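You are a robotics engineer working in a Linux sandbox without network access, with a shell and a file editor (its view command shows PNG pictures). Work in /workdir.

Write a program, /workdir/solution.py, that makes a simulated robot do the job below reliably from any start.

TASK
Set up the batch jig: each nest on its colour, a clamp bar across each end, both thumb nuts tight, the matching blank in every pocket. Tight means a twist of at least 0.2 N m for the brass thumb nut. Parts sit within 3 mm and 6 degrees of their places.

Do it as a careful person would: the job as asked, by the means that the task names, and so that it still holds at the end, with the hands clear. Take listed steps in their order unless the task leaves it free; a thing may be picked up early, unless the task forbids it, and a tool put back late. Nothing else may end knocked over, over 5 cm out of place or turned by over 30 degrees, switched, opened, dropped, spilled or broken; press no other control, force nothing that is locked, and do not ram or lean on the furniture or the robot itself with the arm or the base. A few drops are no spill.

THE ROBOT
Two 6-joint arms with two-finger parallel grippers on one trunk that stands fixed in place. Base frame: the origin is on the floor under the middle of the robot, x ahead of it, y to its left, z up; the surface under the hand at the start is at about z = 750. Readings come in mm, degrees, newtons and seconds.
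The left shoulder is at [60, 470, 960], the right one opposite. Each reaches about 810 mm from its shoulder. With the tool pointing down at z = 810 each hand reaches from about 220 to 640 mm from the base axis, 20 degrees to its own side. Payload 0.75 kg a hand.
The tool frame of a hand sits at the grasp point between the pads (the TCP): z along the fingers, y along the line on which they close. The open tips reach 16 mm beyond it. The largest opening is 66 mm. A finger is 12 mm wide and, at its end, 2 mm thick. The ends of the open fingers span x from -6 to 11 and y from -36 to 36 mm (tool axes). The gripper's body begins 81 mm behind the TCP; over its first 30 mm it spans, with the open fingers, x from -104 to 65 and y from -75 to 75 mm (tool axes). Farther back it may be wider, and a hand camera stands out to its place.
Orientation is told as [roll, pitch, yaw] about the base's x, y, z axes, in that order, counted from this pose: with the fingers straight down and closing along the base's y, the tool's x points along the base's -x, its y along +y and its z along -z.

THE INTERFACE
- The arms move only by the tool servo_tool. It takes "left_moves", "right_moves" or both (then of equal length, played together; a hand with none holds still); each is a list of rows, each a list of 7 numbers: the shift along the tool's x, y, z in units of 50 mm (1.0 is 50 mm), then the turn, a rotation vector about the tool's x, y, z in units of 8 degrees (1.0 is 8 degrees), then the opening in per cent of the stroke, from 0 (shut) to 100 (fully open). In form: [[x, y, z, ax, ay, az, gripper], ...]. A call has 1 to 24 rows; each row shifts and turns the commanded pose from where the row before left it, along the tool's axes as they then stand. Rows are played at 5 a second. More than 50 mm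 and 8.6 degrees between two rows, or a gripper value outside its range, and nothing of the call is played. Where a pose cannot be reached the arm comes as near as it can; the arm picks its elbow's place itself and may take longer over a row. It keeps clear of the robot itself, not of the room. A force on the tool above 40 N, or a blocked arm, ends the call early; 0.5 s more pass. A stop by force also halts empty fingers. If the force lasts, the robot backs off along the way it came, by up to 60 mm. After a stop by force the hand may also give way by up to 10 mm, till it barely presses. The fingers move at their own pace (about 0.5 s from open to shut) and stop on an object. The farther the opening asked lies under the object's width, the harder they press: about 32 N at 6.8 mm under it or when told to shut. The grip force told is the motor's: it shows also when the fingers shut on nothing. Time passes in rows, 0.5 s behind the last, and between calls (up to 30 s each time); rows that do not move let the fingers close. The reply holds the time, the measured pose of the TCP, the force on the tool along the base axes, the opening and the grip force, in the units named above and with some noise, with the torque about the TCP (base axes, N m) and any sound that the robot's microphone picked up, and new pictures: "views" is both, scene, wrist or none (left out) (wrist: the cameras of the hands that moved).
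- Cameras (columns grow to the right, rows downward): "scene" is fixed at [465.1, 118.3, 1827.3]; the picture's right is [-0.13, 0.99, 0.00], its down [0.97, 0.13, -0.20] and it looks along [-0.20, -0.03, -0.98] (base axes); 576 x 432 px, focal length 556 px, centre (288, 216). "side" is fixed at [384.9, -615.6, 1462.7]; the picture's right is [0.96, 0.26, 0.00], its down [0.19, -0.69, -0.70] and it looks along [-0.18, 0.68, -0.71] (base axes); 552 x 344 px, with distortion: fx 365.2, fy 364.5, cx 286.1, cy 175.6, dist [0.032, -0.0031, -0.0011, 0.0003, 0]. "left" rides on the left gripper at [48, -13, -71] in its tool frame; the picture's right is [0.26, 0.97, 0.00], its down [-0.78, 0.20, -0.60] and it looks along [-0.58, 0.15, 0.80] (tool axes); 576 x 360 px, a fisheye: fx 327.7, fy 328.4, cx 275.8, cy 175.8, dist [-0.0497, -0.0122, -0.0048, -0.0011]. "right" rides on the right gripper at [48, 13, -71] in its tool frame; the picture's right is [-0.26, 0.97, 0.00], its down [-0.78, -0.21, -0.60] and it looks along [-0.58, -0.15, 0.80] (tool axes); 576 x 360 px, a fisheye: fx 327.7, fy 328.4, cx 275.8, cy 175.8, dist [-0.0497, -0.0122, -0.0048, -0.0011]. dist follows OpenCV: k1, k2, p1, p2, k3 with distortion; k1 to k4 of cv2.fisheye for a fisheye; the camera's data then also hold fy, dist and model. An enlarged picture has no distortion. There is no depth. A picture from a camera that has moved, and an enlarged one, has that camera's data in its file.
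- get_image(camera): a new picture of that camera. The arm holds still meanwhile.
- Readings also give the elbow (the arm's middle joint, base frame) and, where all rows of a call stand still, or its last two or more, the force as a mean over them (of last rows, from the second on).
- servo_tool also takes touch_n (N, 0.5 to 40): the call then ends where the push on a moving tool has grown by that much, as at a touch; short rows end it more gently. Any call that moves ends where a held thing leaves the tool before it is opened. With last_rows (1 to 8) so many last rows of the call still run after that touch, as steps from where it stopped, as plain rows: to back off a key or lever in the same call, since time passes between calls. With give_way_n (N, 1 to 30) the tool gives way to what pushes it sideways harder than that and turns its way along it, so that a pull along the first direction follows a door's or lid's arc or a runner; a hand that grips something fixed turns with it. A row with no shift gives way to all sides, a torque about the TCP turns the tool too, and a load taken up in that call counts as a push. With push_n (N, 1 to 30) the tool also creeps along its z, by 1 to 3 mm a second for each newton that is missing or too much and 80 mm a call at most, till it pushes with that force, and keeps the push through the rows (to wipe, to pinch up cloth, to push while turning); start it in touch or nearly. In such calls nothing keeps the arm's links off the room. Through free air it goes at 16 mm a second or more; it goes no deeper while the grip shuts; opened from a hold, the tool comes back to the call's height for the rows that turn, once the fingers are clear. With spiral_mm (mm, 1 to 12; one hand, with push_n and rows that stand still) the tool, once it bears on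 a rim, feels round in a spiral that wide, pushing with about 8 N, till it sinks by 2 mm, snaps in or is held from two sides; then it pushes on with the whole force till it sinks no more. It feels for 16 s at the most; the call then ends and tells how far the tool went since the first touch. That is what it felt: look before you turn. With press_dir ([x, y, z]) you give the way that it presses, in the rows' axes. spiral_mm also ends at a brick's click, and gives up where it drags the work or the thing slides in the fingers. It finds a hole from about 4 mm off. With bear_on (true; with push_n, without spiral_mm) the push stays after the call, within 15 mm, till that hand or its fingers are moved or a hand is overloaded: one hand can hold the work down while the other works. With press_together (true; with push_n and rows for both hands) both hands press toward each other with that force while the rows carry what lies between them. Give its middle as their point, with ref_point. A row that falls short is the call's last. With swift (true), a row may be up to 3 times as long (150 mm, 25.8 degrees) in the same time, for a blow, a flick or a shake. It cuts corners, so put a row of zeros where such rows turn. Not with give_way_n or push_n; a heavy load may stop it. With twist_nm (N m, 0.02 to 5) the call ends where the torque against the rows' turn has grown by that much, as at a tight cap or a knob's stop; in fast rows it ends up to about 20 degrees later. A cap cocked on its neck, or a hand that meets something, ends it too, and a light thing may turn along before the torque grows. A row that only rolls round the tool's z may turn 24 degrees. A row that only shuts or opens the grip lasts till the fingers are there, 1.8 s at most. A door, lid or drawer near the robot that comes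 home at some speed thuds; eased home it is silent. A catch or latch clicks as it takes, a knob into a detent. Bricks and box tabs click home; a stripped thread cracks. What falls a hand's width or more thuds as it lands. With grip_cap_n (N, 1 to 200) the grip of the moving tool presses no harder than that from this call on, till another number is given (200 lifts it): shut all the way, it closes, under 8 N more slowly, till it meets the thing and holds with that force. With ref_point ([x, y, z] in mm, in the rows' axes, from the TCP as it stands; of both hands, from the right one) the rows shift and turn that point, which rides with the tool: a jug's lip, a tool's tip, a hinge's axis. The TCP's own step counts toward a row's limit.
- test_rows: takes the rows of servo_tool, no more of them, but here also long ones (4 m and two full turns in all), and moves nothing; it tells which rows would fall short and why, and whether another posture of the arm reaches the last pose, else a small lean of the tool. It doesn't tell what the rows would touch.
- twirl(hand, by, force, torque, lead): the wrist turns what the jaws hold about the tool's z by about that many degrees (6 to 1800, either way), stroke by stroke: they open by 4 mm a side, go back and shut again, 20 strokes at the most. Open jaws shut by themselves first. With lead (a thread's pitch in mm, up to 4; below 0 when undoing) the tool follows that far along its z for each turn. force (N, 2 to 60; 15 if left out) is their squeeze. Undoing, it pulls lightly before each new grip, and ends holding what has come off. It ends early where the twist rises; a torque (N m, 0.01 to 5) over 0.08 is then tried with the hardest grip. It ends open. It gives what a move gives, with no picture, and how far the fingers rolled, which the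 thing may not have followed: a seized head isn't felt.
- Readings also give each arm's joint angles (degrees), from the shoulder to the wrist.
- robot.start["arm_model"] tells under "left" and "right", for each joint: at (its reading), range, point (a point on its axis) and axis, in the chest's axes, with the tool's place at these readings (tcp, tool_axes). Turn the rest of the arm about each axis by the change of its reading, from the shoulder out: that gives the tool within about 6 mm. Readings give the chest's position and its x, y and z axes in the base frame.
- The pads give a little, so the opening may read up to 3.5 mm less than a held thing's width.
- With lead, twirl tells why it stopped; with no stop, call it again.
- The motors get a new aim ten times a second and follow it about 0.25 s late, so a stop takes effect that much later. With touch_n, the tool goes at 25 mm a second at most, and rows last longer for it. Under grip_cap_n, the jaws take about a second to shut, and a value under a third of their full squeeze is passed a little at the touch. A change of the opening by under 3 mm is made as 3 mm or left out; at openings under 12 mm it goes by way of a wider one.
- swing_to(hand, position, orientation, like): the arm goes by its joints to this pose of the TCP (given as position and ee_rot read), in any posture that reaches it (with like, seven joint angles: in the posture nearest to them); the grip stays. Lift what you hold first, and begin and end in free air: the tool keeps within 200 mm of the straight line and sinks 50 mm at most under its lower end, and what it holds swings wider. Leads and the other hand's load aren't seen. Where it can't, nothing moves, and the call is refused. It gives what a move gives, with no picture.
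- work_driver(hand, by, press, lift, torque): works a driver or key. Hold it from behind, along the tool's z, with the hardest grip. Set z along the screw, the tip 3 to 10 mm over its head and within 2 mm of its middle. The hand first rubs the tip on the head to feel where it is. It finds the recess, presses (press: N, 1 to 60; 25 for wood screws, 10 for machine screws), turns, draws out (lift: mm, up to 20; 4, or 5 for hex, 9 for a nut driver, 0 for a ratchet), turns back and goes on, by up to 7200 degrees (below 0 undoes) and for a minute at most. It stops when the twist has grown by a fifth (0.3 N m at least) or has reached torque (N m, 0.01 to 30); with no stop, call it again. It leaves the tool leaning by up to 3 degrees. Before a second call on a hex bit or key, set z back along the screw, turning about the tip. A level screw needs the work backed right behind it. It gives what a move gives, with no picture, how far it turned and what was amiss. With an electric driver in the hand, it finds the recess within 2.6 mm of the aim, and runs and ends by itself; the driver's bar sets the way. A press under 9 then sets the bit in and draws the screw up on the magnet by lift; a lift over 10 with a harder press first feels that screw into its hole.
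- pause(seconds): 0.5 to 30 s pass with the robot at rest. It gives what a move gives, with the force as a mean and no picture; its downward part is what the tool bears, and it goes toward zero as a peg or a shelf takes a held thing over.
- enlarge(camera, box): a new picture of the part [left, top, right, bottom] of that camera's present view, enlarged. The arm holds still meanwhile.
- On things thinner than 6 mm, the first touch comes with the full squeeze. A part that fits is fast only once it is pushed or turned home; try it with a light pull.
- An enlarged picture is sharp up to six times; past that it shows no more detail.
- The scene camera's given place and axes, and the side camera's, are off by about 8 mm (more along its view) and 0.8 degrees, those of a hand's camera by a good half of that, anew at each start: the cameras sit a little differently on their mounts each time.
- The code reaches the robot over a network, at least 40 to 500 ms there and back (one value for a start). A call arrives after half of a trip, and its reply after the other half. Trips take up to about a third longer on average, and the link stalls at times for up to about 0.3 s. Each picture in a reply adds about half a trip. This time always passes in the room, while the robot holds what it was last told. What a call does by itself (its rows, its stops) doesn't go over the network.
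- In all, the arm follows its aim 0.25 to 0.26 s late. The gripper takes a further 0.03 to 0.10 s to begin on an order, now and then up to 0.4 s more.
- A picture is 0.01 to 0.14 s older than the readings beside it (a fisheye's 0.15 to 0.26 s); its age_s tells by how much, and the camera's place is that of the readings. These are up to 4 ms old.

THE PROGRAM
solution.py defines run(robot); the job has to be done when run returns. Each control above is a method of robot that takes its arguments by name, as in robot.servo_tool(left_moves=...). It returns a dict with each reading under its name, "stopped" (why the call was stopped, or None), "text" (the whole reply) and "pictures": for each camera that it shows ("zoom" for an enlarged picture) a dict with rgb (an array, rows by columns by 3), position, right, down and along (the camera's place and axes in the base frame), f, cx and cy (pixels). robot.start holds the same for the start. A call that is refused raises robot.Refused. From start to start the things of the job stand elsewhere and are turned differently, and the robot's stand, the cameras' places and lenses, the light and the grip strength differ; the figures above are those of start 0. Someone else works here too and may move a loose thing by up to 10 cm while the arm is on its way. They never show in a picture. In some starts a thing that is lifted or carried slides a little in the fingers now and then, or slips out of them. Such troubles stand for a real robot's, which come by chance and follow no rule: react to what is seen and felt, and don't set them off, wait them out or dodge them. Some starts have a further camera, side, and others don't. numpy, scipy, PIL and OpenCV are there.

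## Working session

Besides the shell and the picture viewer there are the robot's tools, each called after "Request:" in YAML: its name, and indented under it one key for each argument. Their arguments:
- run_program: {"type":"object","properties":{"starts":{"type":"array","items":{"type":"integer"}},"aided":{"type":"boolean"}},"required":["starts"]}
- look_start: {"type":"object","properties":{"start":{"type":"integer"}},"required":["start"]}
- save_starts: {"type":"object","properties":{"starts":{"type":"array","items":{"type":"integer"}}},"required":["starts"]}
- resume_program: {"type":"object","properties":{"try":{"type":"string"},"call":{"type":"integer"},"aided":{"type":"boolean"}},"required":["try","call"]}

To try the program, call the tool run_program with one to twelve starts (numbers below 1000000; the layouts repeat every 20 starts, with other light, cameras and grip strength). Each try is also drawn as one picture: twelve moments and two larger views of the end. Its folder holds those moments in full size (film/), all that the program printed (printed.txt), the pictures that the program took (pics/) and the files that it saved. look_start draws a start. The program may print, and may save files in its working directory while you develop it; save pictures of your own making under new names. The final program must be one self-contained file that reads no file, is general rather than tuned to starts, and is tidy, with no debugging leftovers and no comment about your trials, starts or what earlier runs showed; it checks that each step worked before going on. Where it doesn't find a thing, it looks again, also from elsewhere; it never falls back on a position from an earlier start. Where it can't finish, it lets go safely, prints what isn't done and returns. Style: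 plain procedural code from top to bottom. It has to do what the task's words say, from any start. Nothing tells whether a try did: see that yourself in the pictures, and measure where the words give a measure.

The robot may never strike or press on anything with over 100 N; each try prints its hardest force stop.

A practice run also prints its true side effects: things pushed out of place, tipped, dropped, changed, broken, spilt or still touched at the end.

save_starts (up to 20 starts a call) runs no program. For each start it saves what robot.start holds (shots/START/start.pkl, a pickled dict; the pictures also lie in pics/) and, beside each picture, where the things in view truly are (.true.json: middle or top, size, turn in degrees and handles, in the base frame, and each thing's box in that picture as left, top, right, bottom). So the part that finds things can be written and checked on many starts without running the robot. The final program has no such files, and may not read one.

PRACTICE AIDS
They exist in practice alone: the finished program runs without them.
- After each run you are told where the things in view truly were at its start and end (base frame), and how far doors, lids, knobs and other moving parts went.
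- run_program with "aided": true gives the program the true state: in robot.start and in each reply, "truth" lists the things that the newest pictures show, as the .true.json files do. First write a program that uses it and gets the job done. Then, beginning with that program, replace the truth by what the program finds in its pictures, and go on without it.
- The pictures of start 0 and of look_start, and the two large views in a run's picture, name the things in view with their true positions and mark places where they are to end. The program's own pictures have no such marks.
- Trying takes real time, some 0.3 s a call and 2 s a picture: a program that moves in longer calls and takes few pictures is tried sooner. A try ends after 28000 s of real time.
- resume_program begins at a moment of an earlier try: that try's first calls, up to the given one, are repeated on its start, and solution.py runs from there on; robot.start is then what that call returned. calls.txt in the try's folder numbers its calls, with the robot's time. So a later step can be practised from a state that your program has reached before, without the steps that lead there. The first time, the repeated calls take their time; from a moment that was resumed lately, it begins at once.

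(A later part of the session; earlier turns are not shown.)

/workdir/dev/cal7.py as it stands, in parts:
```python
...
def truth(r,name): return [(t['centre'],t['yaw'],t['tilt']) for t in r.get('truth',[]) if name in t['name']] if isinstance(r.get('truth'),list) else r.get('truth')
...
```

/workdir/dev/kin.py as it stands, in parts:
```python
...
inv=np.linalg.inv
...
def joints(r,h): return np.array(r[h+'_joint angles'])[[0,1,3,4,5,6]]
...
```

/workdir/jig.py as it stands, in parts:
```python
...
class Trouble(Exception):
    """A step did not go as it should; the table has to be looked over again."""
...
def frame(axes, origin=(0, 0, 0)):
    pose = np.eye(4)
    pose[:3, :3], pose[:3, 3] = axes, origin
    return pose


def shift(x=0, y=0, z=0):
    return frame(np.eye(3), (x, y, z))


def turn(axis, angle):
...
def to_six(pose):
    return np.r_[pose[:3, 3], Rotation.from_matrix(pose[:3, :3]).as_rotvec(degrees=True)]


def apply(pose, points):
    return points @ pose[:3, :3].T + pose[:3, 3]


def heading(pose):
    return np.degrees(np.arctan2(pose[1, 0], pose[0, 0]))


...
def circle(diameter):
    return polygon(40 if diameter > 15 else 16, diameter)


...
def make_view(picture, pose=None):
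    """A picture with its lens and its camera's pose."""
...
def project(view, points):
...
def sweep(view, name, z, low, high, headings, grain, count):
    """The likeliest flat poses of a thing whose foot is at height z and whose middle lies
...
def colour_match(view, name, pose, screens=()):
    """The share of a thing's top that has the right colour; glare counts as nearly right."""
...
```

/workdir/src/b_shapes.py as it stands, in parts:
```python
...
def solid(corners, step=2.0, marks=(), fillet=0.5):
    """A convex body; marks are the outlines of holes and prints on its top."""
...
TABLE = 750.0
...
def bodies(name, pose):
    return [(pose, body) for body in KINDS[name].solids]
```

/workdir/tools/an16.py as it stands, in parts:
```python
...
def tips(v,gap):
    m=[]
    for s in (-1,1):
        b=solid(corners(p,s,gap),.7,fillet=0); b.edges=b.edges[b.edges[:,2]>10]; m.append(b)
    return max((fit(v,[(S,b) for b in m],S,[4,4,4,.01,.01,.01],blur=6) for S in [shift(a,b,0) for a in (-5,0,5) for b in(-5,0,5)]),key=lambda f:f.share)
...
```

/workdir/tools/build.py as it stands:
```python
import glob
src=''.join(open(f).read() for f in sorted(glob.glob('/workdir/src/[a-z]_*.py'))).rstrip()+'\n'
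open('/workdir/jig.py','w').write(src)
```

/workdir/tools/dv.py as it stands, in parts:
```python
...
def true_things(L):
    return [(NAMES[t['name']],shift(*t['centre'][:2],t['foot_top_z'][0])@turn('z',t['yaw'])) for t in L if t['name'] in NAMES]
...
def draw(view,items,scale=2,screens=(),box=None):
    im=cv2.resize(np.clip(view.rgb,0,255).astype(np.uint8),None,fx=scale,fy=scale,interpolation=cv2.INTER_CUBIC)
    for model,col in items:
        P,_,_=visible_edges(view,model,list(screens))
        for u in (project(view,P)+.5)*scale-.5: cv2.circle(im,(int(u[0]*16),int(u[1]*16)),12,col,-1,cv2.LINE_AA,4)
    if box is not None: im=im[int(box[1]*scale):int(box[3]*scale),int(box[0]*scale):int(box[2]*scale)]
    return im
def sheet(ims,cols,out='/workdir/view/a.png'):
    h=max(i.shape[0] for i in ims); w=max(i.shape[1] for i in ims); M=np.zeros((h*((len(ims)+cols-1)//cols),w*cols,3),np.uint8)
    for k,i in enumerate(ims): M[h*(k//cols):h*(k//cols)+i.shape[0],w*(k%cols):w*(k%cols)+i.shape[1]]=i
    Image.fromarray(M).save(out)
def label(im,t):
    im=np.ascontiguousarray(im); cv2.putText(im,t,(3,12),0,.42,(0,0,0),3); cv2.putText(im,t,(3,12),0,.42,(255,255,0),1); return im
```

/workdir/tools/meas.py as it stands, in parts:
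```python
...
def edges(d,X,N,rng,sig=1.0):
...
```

View /workdir/view/a.png

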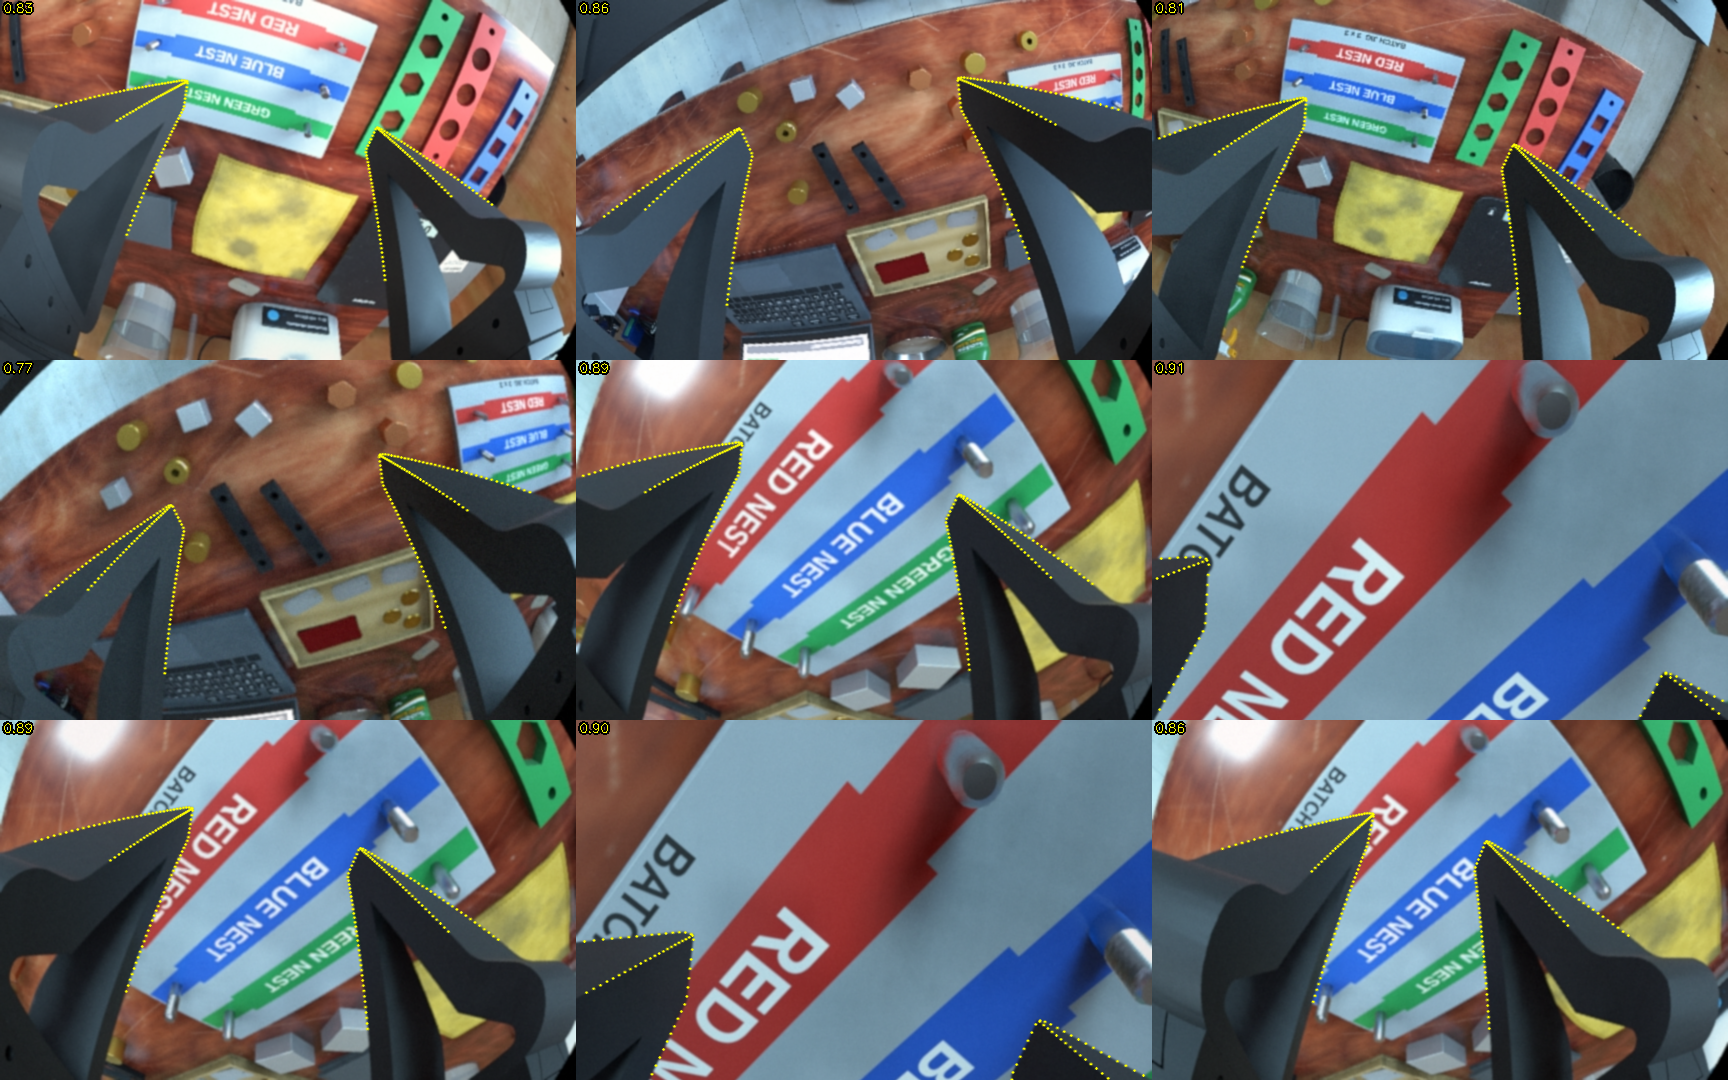

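```bash
cd /workdir; cat >> src/b_shapes.py <<'E'
def finger_solids():
    """The wedge and the knuckle of the finger on the +y side, at an opening of zero."""
    wedge = np.array([[-1.6, 0, 16], [8.4, 0, 16], [-1.6, 1.6, 16], [8.4, 1.6, 16],
                      [-17.1, 4.05, -30], [17.2, 5, -30], [-17.1, 21, -30], [17.8, 21, -30]])
    profile = [(-19, -30), (19, -30), (29, -38), (34, -47), (33, -75), (-30, -75)]
    knuckle = np.array([[x, y, z] for x, z in profile for y in (3, 22 - (z + 30) / 3)], float)
    return [solid(wedge, 1.5, fillet=0), solid(knuckle, 5, fillet=0)]


FINGER = finger_solids()
PAD = 3.2       # the middle of the finger tips along the tool's x
HOUSING = np.vstack([solid(np.array(list(itertools.product(*box)), float), 8).edges[:, :3] for box in (
    ((-28, 28), (-76, 76), (-99, -73)), ((40, 66), (-23, 23), (-100, -70)),
    ((-110, -68), (-21, 21), (-138, -97)), ((-36, 36), (-36, 36), (-230, -99)))])


def fingers(tool, gap):
    return [(tool @ np.diag([1, side, 1, 1]) @ shift(y=gap / 2), body)
            for side in (1, -1) for body in FINGER]


def outline_points(model):
    return np.vstack([apply(pose, np.vstack([body.corners, body.edges[::2, :3]]))
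                      for pose, body in model])


def hand_points(gap):
    return np.vstack([outline_points(fingers(np.eye(4), gap)), HOUSING])


E
cat > src/d_arms.py <<'E'
# ---------------------------------------------------------------- arms

UPPER_ARM, CRANK = np.hypot(300, 59.55), np.degrees(np.arctan2(59.55, 300))
FOREARM, HAND = 300.0, 199.6
LOWEST = np.array([-160, -95, 22, -165, -100, -168])
HIGHEST = np.array([160, 66, 168, 165, 120, 168])
DOWN = np.diag([-1.0, 1, -1, 1])
# A joint stops short of its aim by about BAND; SLACK takes it well back through that play.
BAND = np.array([0.35, 1.0, 0.55, 0.3, 0.3, 0.3])
SLACK = np.array([1.3, 2.6, 1.7, 1.4, 1.4, 1.4])


def shoulder(side):
    return np.array([60.0, -470 * side, 960])


def forward(side, q):
    return (shift(*shoulder(side)) @ turn('z', side * q[0]) @ turn('y', q[1] + CRANK)
            @ shift(z=UPPER_ARM) @ turn('y', q[2] - CRANK - 90) @ shift(x=FOREARM)
            @ turn('x', side * q[3]) @ turn('y', q[4]) @ turn('x', side * q[5])
            @ shift(x=HAND) @ turn('y', 90))


def inverse(side, pose):
    """The two postures, one for each bend of the wrist, that give this pose of the tool."""
    x, y, z = pose[:3, 3] - HAND * pose[:3, 2] - shoulder(side)
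    cosine = (x * x + y * y + z * z - UPPER_ARM ** 2 - FOREARM ** 2) / (2 * UPPER_ARM * FOREARM)
    if abs(cosine) > 1:
        return []
    bend = np.arccos(cosine)
    lift = np.arctan2(np.hypot(x, y), z) - np.arctan2(FOREARM * np.sin(bend), UPPER_ARM + FOREARM * cosine)
    swivel, lift, bend = np.degrees([np.arctan2(y, x), lift, bend])
    w = (turn('z', swivel) @ turn('y', lift + bend - 90)).T @ pose @ turn('y', -90)
    return [np.r_[side * swivel, lift - CRANK, bend + CRANK, np.degrees([
        side * np.arctan2(s * w[1, 0], -s * w[2, 0]), s * np.arccos(np.clip(w[0, 0], -1, 1)),
        side * np.arctan2(s * w[0, 1], s * w[0, 2])])] for s in (1, -1)]


def make_arm(robot, name, side):
    mount = shift(48, 12.8 * side, -70.8) @ turn('z', 90 + 14.83 * side) @ turn('x', -36.62)
    arm = Record(robot=robot, name=name, side=side, drawn_mount=mount, mount=mount,
                 offsets=np.zeros(6), base=np.zeros(3), calibrated=False, held=None, hold=None,
                 sag=np.array([0, -1.4, 0, 0, 0, 0.0]))
    note(arm, robot.start)
    arm.aim = arm.joints
    return arm


def note(arm, reply):
    """Take over the arm's readings; the pose is read more finely than the joints."""
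    axes = Rotation.from_euler('xyz', reply[arm.name + '_ee_rot'], degrees=True).as_matrix()
    rough = np.delete(reply[arm.name + '_joint angles'], 2)
    fine = inverse(arm.side, frame(axes, reply[arm.name + '_position']) @ DOWN)
    arm.joints = next((q for q in fine if abs(q - rough).max() < 3), rough)
    arm.gap = reply[arm.name + '_finger_gap']
    arm.moment = np.array(reply[arm.name + '_moment'])


def tool_pose(arm, q=None):
    """Where the tool truly is at these readings of the joints, or at the present ones."""
    return shift(*arm.base) @ forward(arm.side, (arm.joints if q is None else q) + arm.offsets)


def postures(arm, pose):
    found = [q - arm.offsets for q in inverse(arm.side, shift(*-arm.base) @ pose)]
    return [q for q in found if (q > LOWEST).all() and (q < HIGHEST).all()]


def posture(arm, pose, like=None):
    """The joint readings for this pose that are nearest to the given or the present ones."""
    like = arm.joints if like is None else like
    found = [q for q in postures(arm, pose) if abs(q - like).max() < 100]
    if not found:
        raise Trouble('the %s arm cannot get there' % arm.name)
    return min(found, key=lambda q: abs(q - like).max())


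def command(arm, control, **arguments):
    try:
        reply = control(**arguments)
    except arm.robot.Refused as reason:
        raise Trouble('a move was refused: %s' % reason)
    note(arm, reply)
    return reply


def swing(arm, aim):
    pose = forward(arm.side, aim)
    angles = Rotation.from_matrix((pose @ DOWN)[:3, :3]).as_euler('xyz', degrees=True)
    reply = command(arm, arm.robot.swing_to, hand=arm.name, position=pose[:3, 3].tolist(),
                    orientation=angles.tolist(), like=np.insert(aim, 2, 0).tolist())
    arm.aim = aim
    if reply['stopped']:
        raise Trouble('the %s arm was stopped: %s' % (arm.name, reply['stopped']))


def set_gap(arm, gap, **more):
    row = [0.0] * 6 + [float(np.clip(1.5 * gap + 0.7, 0, 100)) if gap else 0.0]
    command(arm, arm.robot.servo_tool, views='none', **{arm.name + '_moves': [row]}, **more)


def approach(arm, pose, tolerance=1.0, tries=3, lift=16.0):
    """Come down to the pose with every joint moving the way it does in a descent, and lead
    each by what it stopped short, so that friction leaves the tool where it should be."""
    want = posture(arm, pose)
    above = posture(arm, shift(z=lift) @ pose, want)
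    way = np.where(want - above < -0.01 * lift, -1, 1)
    for attempt in range(tries):
        arm.lead = arm.sag + way * BAND
        swing(arm, above + arm.lead - way * SLACK)
        swing(arm, want + arm.lead)
        miss = to_six(inv(pose) @ tool_pose(arm))
        arm.sag = arm.sag + np.clip(want - arm.joints, -2, 2) * (0.5 if norm(miss[:3]) < 1 else 0.9)
        if norm(miss[:3]) < tolerance and norm(miss[3:]) < tolerance:
            break


def lower(arm, pose):
    """Go on down after an approach; gives how far above the pose the tool stays."""
    swing(arm, posture(arm, pose) + arm.lead)
    return tool_pose(arm)[2, 3] - pose[2, 3]


def rise(arm, height):
    """Go straight up: the aims are first taken across the joints' play."""
    here, target = arm.joints, raised(arm, arm.joints, height)
    way = np.where(abs(target - here) > 0.01 * height, np.sign(target - here), 0)
    swing(arm, here + 0.15 * (target - here) + arm.sag + way * BAND)
    swing(arm, target + arm.sag + way * BAND)


def raised(arm, q, height):
    """The posture that much higher, drawn in a little where the arm is too short for it."""
    pose = shift(z=height) @ tool_pose(arm, q)
    inward = (shoulder(arm.side) - pose[:3, 3]) * [1, 1, 0]
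    for share in (0, 0.01, 0.02, 0.04, 0.08, 0.15):
        for other in postures(arm, shift(*share * inward) @ pose):
            if abs(other - q).max() < 70:
                return other
    return q - [0, height / 8, 0, 0, 0, 0]


def hand_view(arm):
    picture = arm.robot.get_image(camera=arm.name)['pictures'][arm.name]
    return make_view(picture, tool_pose(arm) @ arm.mount)


# ---------------------------------------------------------------- keeping clear

MAP_CORNER, MAP_CELLS, MAP_CELL = np.array([0.0, -900]), (450, 900), 2.0
PLATFORM_EDGE, PLATFORM_TOP = 160.0, 915.0


def far_edge(world):
    """Behind the jig stand things that are not the job's."""
    return outline_points(bodies('jig', world.jig.pose)[:1])[:, 0].max()


def height_map(world, margin, without=()):
    """How high the things on the table reach, each widened by margin."""
    heights = np.full(MAP_CELLS, TABLE, np.float32)
    for behind, height in ((22, 45), (220, 300)):
        heights[int((far_edge(world) + behind - MAP_CORNER[0]) / MAP_CELL):] = TABLE + height
    tops = [apply(pose, body.corners) for thing in [world.jig] + world.parts
            if not any(thing is other for other in without)
            for pose, body in bodies(thing.name, thing.pose)]
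    for corners in sorted(tops, key=lambda c: c[:, 2].max()):
        cells = np.round((corners[:, :2] - MAP_CORNER) / MAP_CELL).astype(np.int32)
        cv2.fillConvexPoly(heights, cv2.convexHull(cells[:, ::-1].copy()), float(corners[:, 2].max()))
    size = 2 * int(margin / MAP_CELL) + 1
    return cv2.dilate(heights, cv2.getStructuringElement(cv2.MORPH_ELLIPSE, (size, size)))


def headroom(arm, heights, points):
    """How far the points could sink before they touch; below zero where they do."""
    cells = np.round((points[:, :2] - MAP_CORNER) / MAP_CELL).astype(int)
    ground = heights[tuple(np.clip(cells, 0, np.array(MAP_CELLS) - 1).T)]
    ground = np.where(points[:, 0] < PLATFORM_EDGE + arm.base[0], PLATFORM_TOP, ground)
    return (points[:, 2] - ground).min()


def travel(world, arm, target):
    """Swing to a posture, by way of points high enough to clear everything."""
    heights = height_map(world, 14, [arm.held])
    points = hand_points(arm.gap)
    if arm.held:
        points = np.vstack([points, outline_points(bodies(arm.held.name, arm.hold))])

    def room(a, b):
        steps = np.linspace(a, b, 3 + int(abs(a - b).max() / 4))
        return min(headroom(arm, heights, apply(tool_pose(arm, q), points)) for q in steps)

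    for up, over in sorted(itertools.product((0, 25, 50, 90, 140, 200), repeat=2), key=sum):
        first, last = raised(arm, arm.joints, up), raised(arm, target, over)
        if room(first, last) > (16 if arm.calibrated else 45):
            break
    if up:
        rise(arm, up)
    for q in [last, target] if over else [target]:
        swing(arm, q + arm.sag)


def park(world, arm):
    """Out of the fixed camera's view and the other arm's way."""
    pose = shift(160, -580 * arm.side, 1060) @ turn('z', -45 * arm.side) @ DOWN
    target = inverse(arm.side, pose)[0]
    if abs(target - arm.joints).max() > 6:
        if world.jig:
            travel(world, arm, target)
        else:
            swing(arm, target)


def take_turn(world, arm):
    for other in world.arms:
        if other is not arm:
            park(world, other)


E
cat > src/e_calibrate.py <<'E'
# ---------------------------------------------------------------- calibration

def viewpoint(arm, spot, yaw, lean, height):
    """The pose of the tool from which its camera, that high over the spot, sees it just
    beyond the finger tips."""
    pose = turn('z', yaw) @ turn('y', -lean) @ DOWN
    camera = pose @ arm.drawn_mount
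    sight = camera[:3, :3] @ [0, -0.25, 1]
    return shift(*(spot + sight * height / sight[2] - camera[:3, 3])) @ pose


def viewing_postures(world, arm, spot, count, heights=(190, 250)):
    """Postures that show the spot, as unlike each other as they can be."""
    ground, points, found = height_map(world, 40), hand_points(66), []
    for yaw, lean, height in itertools.product(range(0, 360, 20), range(-30, 36, 13), heights):
        pose = viewpoint(arm, spot, yaw, lean, height)
        if headroom(arm, ground, apply(pose, points)) > 55:
            found += [(abs(lean) + height / 10, q) for q in postures(arm, pose)
                      if q[4] > 15 and abs(q[3]) < 70 and q[2] > 28]
    found = [q for _, q in sorted(found, key=lambda entry: entry[0])]
    chosen = found[:1]
    while len(chosen) < min(count, len(found)):
        chosen.append(max(found, key=lambda q: min(norm((q - c) * [3, 1, 1, 1, 1, 0.5]) for c in chosen)))
    return sorted(chosen, key=lambda q: q[5])


def fit_mount(arm, views):
    """Where the camera sits, from the open fingers: they alone stay sharp in the mean picture."""
    view = Record(**dict(vars(views[0]), rgb=np.mean([v.rgb for v in views], 0), pose=arm.drawn_mount))
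    starts = [shift(*p) for p in itertools.product((-6, 0, 6), (-6, 0, 6), (-6, 6))]
    best = max((fit(view, fingers(p, 66)[::2], p, (6, 6, 6, 0.3, 0.3, 0.3), fingers(p, 66)[1::2], 8)
                for p in starts), key=lambda f: f.share)
    if best.share < 0.45:
        raise Trouble('the %s camera does not show its fingers' % arm.name)
    best = fit(view, fingers(best.pose, 66)[::2], best.pose, (2, 2, 2, 0.2, 0.2, 0.2),
               fingers(best.pose, 66)[1::2], 2)
    arm.mount = inv(best.pose) @ arm.drawn_mount


def adjust_arm(arm, jig, sights):
    """Find the joints' offsets and the base's place that explain (joints, jig as seen, spread)."""
    floor = np.diag([0.5, 0.5, 0.5, 0.15, 0.15, 0.15]) ** 2
    scales = [np.linalg.cholesky(inv(spread + floor)).T for _, _, spread in sights]

    def misses(x):
        arm.offsets, arm.base = x[:6], x[6:]
        found = [scale @ to_six(inv(jig) @ tool_pose(arm, q) @ arm.mount @ seen)
                 for (q, seen, _), scale in zip(sights, scales)]
        return np.concatenate(found + [x / [1.2, 1.2, 1.5, 3, 3, 3, 15, 15, 4]])

    best = least_squares(misses, np.r_[arm.offsets, arm.base], loss='soft_l1', f_scale=1.5)
    return norm(misses(best.x)[:-9].reshape(-1, 6), axis=1)


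def find_jig(world, arm, view, reach):
    """The jig, with all that is on it, in a hand picture; reach: how far it may be off."""
    screens, pose = fingers(view.pose @ inv(arm.mount), arm.gap), world.jig.pose
    if arm.held:
        screens += bodies(arm.held.name, view.pose @ inv(arm.mount) @ arm.hold)
    model = [b for t in [world.jig] + world.parts if t is world.jig or t.seat for b in bodies(t.name, t.pose)]
    starts, play, blur = [pose], (3, 3, 2, 0.6, 0.6, 1.5), 6
    if reach > 5:
        starts = sweep(view, 'jig', TABLE, pose[:2, 3] - reach, pose[:2, 3] + reach,
                       heading(pose) + np.arange(-12, 13, 2), 3, 4)
        play, blur = (15, 15, 12, 4, 4, 4), 12
    found = [fit(view, [(s @ inv(pose) @ p, b) for p, b in model], s, play, screens, blur) for s in starts]
    return max(found, key=lambda f: f.share * colour_match(view, 'jig', f.pose, screens))


def calibrate(world, arm):
    """Look at the jig from several postures and learn how the readings differ from the truth."""
    take_turn(world, arm)
    set_gap(arm, 70)
    shots = []
    for q in viewing_postures(world, arm, world.jig.pose[:3, 3], 8):
        travel(world, arm, q)
        shots.append((arm.joints, hand_view(arm)))
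    learn_arm(world, arm, shots)


def learn_arm(world, arm, shots):
    arm.offsets, arm.base = np.zeros(6), np.zeros(3)
    fit_mount(arm, [view for _, view in shots])
    for reach in (50, 12, 0):
        sights = []
        for q, view in shots:
            view.pose = tool_pose(arm, q) @ arm.mount
            seen = find_jig(world, arm, view, reach)
            if seen.share > 0.55 and seen.count > 150:
                sights.append((q, inv(view.pose) @ seen.pose, seen.spread))
        misses = adjust_arm(arm, world.jig.pose, sights) if sights else np.zeros(0)
    if (misses < 6).sum() < max(3, len(shots) / 2):
        raise Trouble('the %s hand camera does not find the jig' % arm.name)
    arm.calibrated = True


E
python - <<'E'
import pickle
L=pickle.load(open('/workdir/runs/005_start7/log.pkl','rb'))
print([(t[0],t[1],list(t[3].get('pictures',{}))) for t in L][:12],len(L)); print(L[3][3].keys()); print(L[0][3].keys())
L=pickle.load(open('/workdir/runs/017_start7/log.pkl','rb')); print([ (t[0],list(t[3].keys())) for t in L if t[0]=='swing'][:1])
E
```

```text
[('start', None, ['scene', 'right', 'left', 'side']), ('', 'right', []), ('', 'left', []), ('go', 'left', []), ('cal', 'left', ['left']), ('go', 'left', []), ('cal', 'left', ['left']), ('go', 'left', []), ('cal', 'left', ['left']), ('go', 'left', []), ('cal', 'left', ['left']), ('go', 'left', [])] 117
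dict_keys(['stopped', 'text', 'clock', 'left_position', 'left_ee_rot', 'left_wrist_force', 'left_moment', 'left_finger_gap', 'left_grip_force', 'left_joint angles', 'left_elbow', 'right_position', 'right_ee_rot', 'right_wrist_force', 'right_moment', 'right_finger_gap', 'right_grip_force', 'right_joint angles', 'right_elbow', "left joints allow a turn about the tool's z of", 'chest position', 'chest axes', 'truth', 'pictures'])
dict_keys(['stopped', 'text', 'clock', 'left_position', 'left_ee_rot', 'left_wrist_force', 'left_moment', 'left_finger_gap', 'left_grip_force', 'left_joint angles', 'left_elbow', 'right_position', 'right_ee_rot', 'right_wrist_force', 'right_moment', 'right_finger_gap', 'right_grip_force', 'right_joint angles', 'right_elbow', 'chest position', 'chest axes', 'truth', 'pictures', 'arm_model'])
[('swing', ['stopped', 'text', 'clock', 'left_position', 'left_ee_rot', 'left_wrist_force', 'left_moment', 'left_finger_gap', 'left_grip_force', 'left_joint angles', 'left_elbow', 'right_position', 'right_ee_rot', 'right_wrist_force', 'right_moment', 'right_finger_gap', 'right_grip_force', 'right_joint angles', 'right_elbow', 'chest position', 'chest axes', 'truth', 'pictures'])]
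```

```bash
cd /workdir; cat > tools/an17.py <<'E'
from dv import *
rng=np.random.default_rng(0); ims=[]
for s in (7,11,4):
    L=pickle.load(open(f'runs/005_start{s}/log.pkl','rb')); tj=[p for n,p in true_things(L[0][3]['truth']) if n=='jig'][0]
    for h,side in (('left',-1),('right',1)):
        arm=make_arm(Record(start=L[0][3]),h,side); shots=[]
        for i,t in enumerate(L):
            if t[0]=='cal' and t[1]==h: note(arm,L[i-1][3]); shots.append((arm.joints,make_view(t[3]['pictures'][h],np.eye(4))))
        world=Record(jig=Record(name='jig',pose=shift(*rng.normal(0,12,2))@tj@turn('z',.5)),parts=[])
        idx=rng.permutation(len(shots)); t0=time.time()
        learn_arm(world,arm,[shots[i] for i in idx[:8]]); t1=time.time()-t0; R=[]
        for i in idx[8:]:
            q,v=shots[i]; v.pose=tool_pose(arm,q)@arm.mount; f=find_jig(world,arm,v,0); R.append(np.r_[to_six(inv(world.jig.pose)@f.pose),f.share,f.count])
        R=np.array(R); print(s,h,'%.1fs'%t1,arm.offsets,arm.base,to_six(inv(arm.drawn_mount)@arm.mount),'\n   rms',np.sqrt((R[:,:6]**2).mean(0)),'share',np.percentile(R[:,6],[0,50]),'n',np.percentile(R[:,7],[0,50]))
        T=tool_pose(arm,q); ims.append(label(draw(v,[(bodies('jig',f.pose),(255,0,255))],1,fingers(T,66)),'%.2f'%f.share))
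        im=ims[-1]
        for p,b in fingers(T,66):
            P=apply(p,b.edges[:,:3]); P=P[apply(inv(v.pose),P)[:,2]>5]
            for u in project(v,P): cv2.circle(im,(int(u[0]),int(u[1])),1,(255,255,0),-1)
sheet(ims,3)
E
python tools/an17.py
```

```text
7 left 4.6s [-1.83 -0.63  0.32  4.65  1.04 -3.42] [ 3.48 -0.42 -1.92] [0.59 1.49 3.42 0.3  0.42 0.18] 
   rms [0.49 0.38 0.37 0.11 0.18 0.06] share [0.82 0.89] n [521. 619.]
7 right 5.0s [ 1.1   0.11  0.52 -1.73  1.56  1.26] [17.92  7.56  1.8 ] [ 4.19 -0.11  1.18 -0.08  0.13  0.02] 
   rms [0.65 0.58 0.56 0.19 0.29 0.12] share [0.83 0.92] n [458.  684.5]
11 left 4.8s [-1.92 -0.29  0.12  4.41  0.48  1.93] [19.32 14.89 -0.41] [ 5.12 -1.09 -0.32  0.13  0.17  0.09] 
   rms [0.21 0.23 0.38 0.07 0.11 0.07] share [0.85 0.92] n [518.  658.5]
11 right 4.9s [-0.05  0.23 -0.69  2.67 -0.18  1.93] [18.97 -0.29  1.83] [ 0.27 -0.58 -2.15 -0.32  0.55  0.33] 
   rms [0.36 0.33 0.48 0.24 0.14 0.11] share [0.83 0.89] n [536. 737.]
4 left 4.8s [-0.61 -0.33 -0.24  0.81 -3.23  0.41] [-24.17  -7.8   -1.32] [  2.64  -2.41 -11.28  -0.02  -0.14  -0.45] 
   rms [2.4  1.64 2.15 0.34 0.45 0.11] share [0.84 0.91] n [534. 711.]
4 right 4.8s [ 0.68 -0.08 -0.04  0.06  0.07 -0.72] [-10.68   2.24   1.08] [-1.41  3.53 -1.99  0.42 -0.45 -0.02] 
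   rms [0.31 0.27 0.37 0.19 0.1  0.08] share [0.7  0.91] n [573.  741.5]
```

View /workdir/view/a.png

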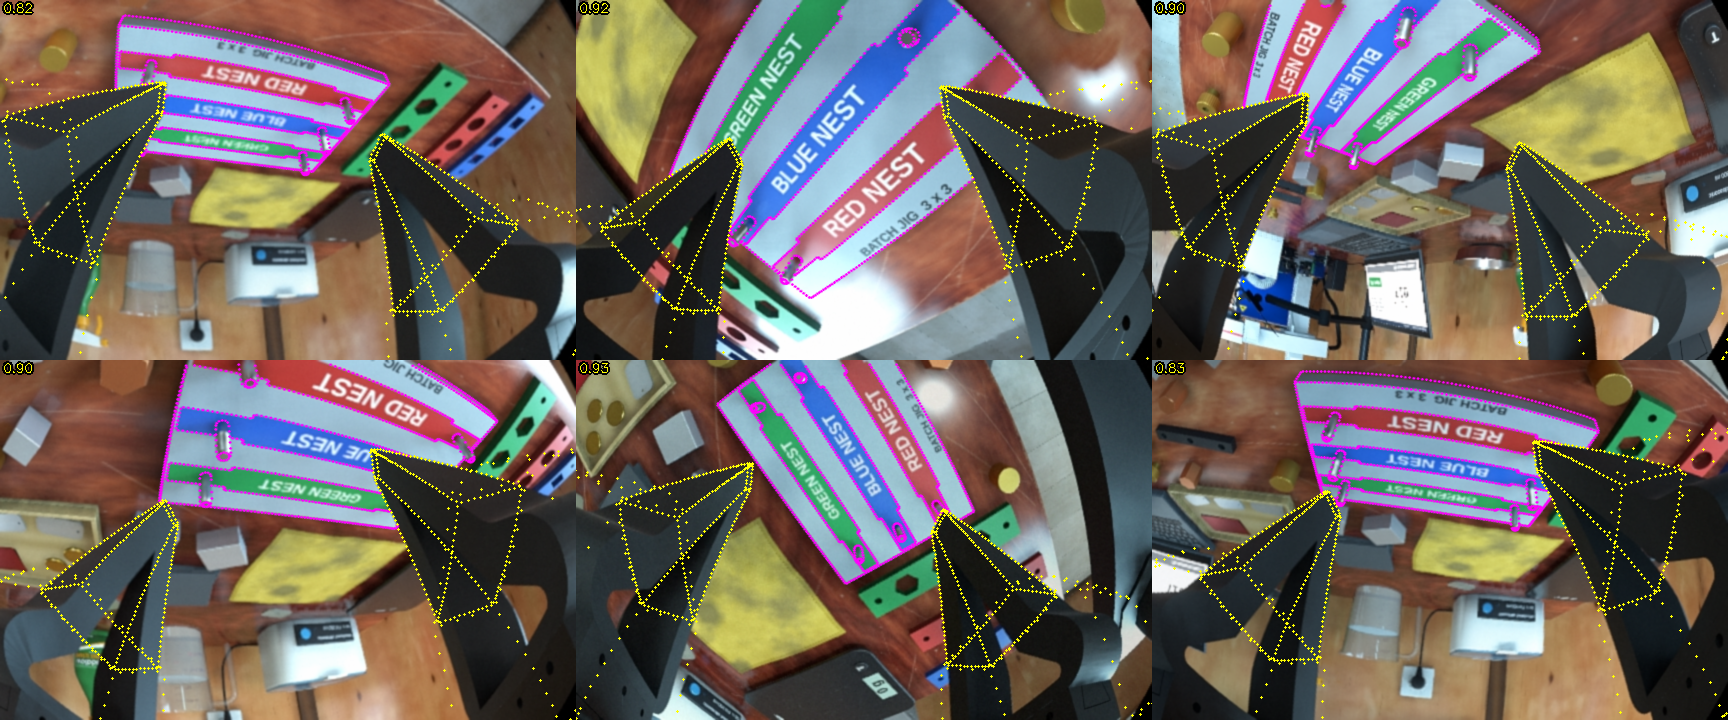

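```bash
cd /workdir; cat > tools/an18.py <<'E'
from dv import *
s=4;h='left';side=-1
L=pickle.load(open(f'runs/005_start{s}/log.pkl','rb')); tj=[p for n,p in true_things(L[0][3]['truth']) if n=='jig'][0]
arm=make_arm(Record(start=L[0][3]),h,side); shots=[]
for i,t in enumerate(L):
    if t[0]=='cal' and t[1]==h: note(arm,L[i-1][3]); shots.append((arm.joints,make_view(t[3]['pictures'][h],np.eye(4))))
world=Record(jig=Record(name='jig',pose=tj),parts=[])
learn_arm(world,arm,shots); print(arm.offsets,arm.base,to_six(inv(arm.drawn_mount)@arm.mount))
for q,v in shots:
    v.pose=tool_pose(arm,q)@arm.mount; f=find_jig(world,arm,v,0); print(q.round(0),to_six(inv(tj)@f.pose),round(f.share,2))
E
python tools/an18.py
```

```text
[ 0.18 -0.26 -0.33  0.76 -3.22  0.67] [-11.69   1.79  -1.27] [  2.57  -2.45 -11.27  -0.03  -0.1   -0.45]
[  44.   24.   80.    4.   71. -149.] [-0.02  0.24 -0.05  0.32  0.3   0.07] 0.9
[  53.   41.   59.  -14.   83. -124.] [ 0.35  0.51 -0.32  0.32  0.2  -0.05] 0.91
[  37.   35.   68.   11.   77. -107.] [ 1.38 -0.35 -0.2   0.08  0.1  -0.04] 0.9
[  51.   17.  103.  -14.   46. -105.] [-0.77  0.28  0.19  0.36  0.14  0.08] 0.92
[  56.   25.   87.  -16.   68. -104.] [-0.6   0.45  0.11  0.36  0.16 -0.01] 0.92
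[  29.   32.   75.   20.   82. -103.] [ 1.22 -0.03  0.57 -0.01  0.03  0.06] 0.91
[ 50.  29.  71.  -4.  77. -82.] [ 0.55  0.26  0.51  0.36  0.09 -0.07] 0.92
[ 53.  22.  93.  -7.  54. -81.] [-0.91 -0.36 -0.08  0.34  0.15  0.07] 0.93
[ 52.  41.  67. -12.  77. -79.] [ 0.29  0.14  0.17  0.45  0.22 -0.1 ] 0.91
[ 49.  21.  92.   0.  57. -76.] [-0.65 -0.26  0.11  0.36  0.05  0.01] 0.93
[ 35.  25.  77.  13.  83. -71.] [ 1.03 -0.12  0.64  0.02  0.19 -0.01] 0.91
[ 47.  14.  95.  -6.  65. -64.] [-0.3  -0.14 -0.23  0.07  0.11  0.02] 0.91
[ 50.  29.  69.  -2.  83. -51.] [ 0.06 -0.38 -0.09  0.21 -0.01 -0.13] 0.92
[ 45.  27.  89.   5.  62. -38.] [ 0.21 -0.3   0.05  0.17  0.06 -0.  ] 0.92
[ 54.  16. 113.  -6.  33.  -2.] [-1.02  0.16 -0.08  0.26  0.02  0.04] 0.88
[ 56.  37.  71. -15.  73.  18.] [ 0.01  0.03 -0.07  0.26  0.07 -0.04] 0.93
[ 61.  21. 106. -25.  43.  31.] [-1.02  0.03 -0.17  0.24  0.14  0.09] 0.89
[37. 35. 63. 15. 93. 43.] [1.49 0.19 0.64 0.25 0.06 0.11] 0.94
[ 65.  32.  87. -18.  61.  50.] [-1.1  -0.13 -0.46  0.36  0.01 -0.06] 0.84
[42. 24. 93. 16. 57. 68.] [0.11 0.26 0.28 0.22 0.2  0.22] 0.94
[ 68.  30.  78. -20.  73.  78.] [-0.23  0.8  -0.81  0.56  0.02 -0.09] 0.9
[45. 37. 54. 11. 93. 88.] [ 1.73  0.11  0.61  0.15 -0.02 -0.02] 0.93
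[ 79.  32.  79. -29.  80.  94.] [-0.61  0.88 -1.    0.52 -0.01 -0.24] 0.84
[ 40.  35.  77.  20.  66. 102.] [0.77 0.04 0.74 0.22 0.1  0.19] 0.93
[ 53.  62.  24.   5. 106. 122.] [-9.34 -6.63 -8.36 -0.83  1.85 -0.17] 0.81
[ 51.  10. 104.   6.  48. 137.] [ 3.93  3.05  3.96  0.48 -0.13  0.15] 0.95
[ 51.  50.  31.   8. 103. 142.] [-3.53 -2.98 -3.66 -0.19  0.8  -0.21] 0.9
[ 35.  25.  79.  23.  66. 143.] [1.14 0.14 0.08 0.07 0.07 0.1 ] 0.9
```

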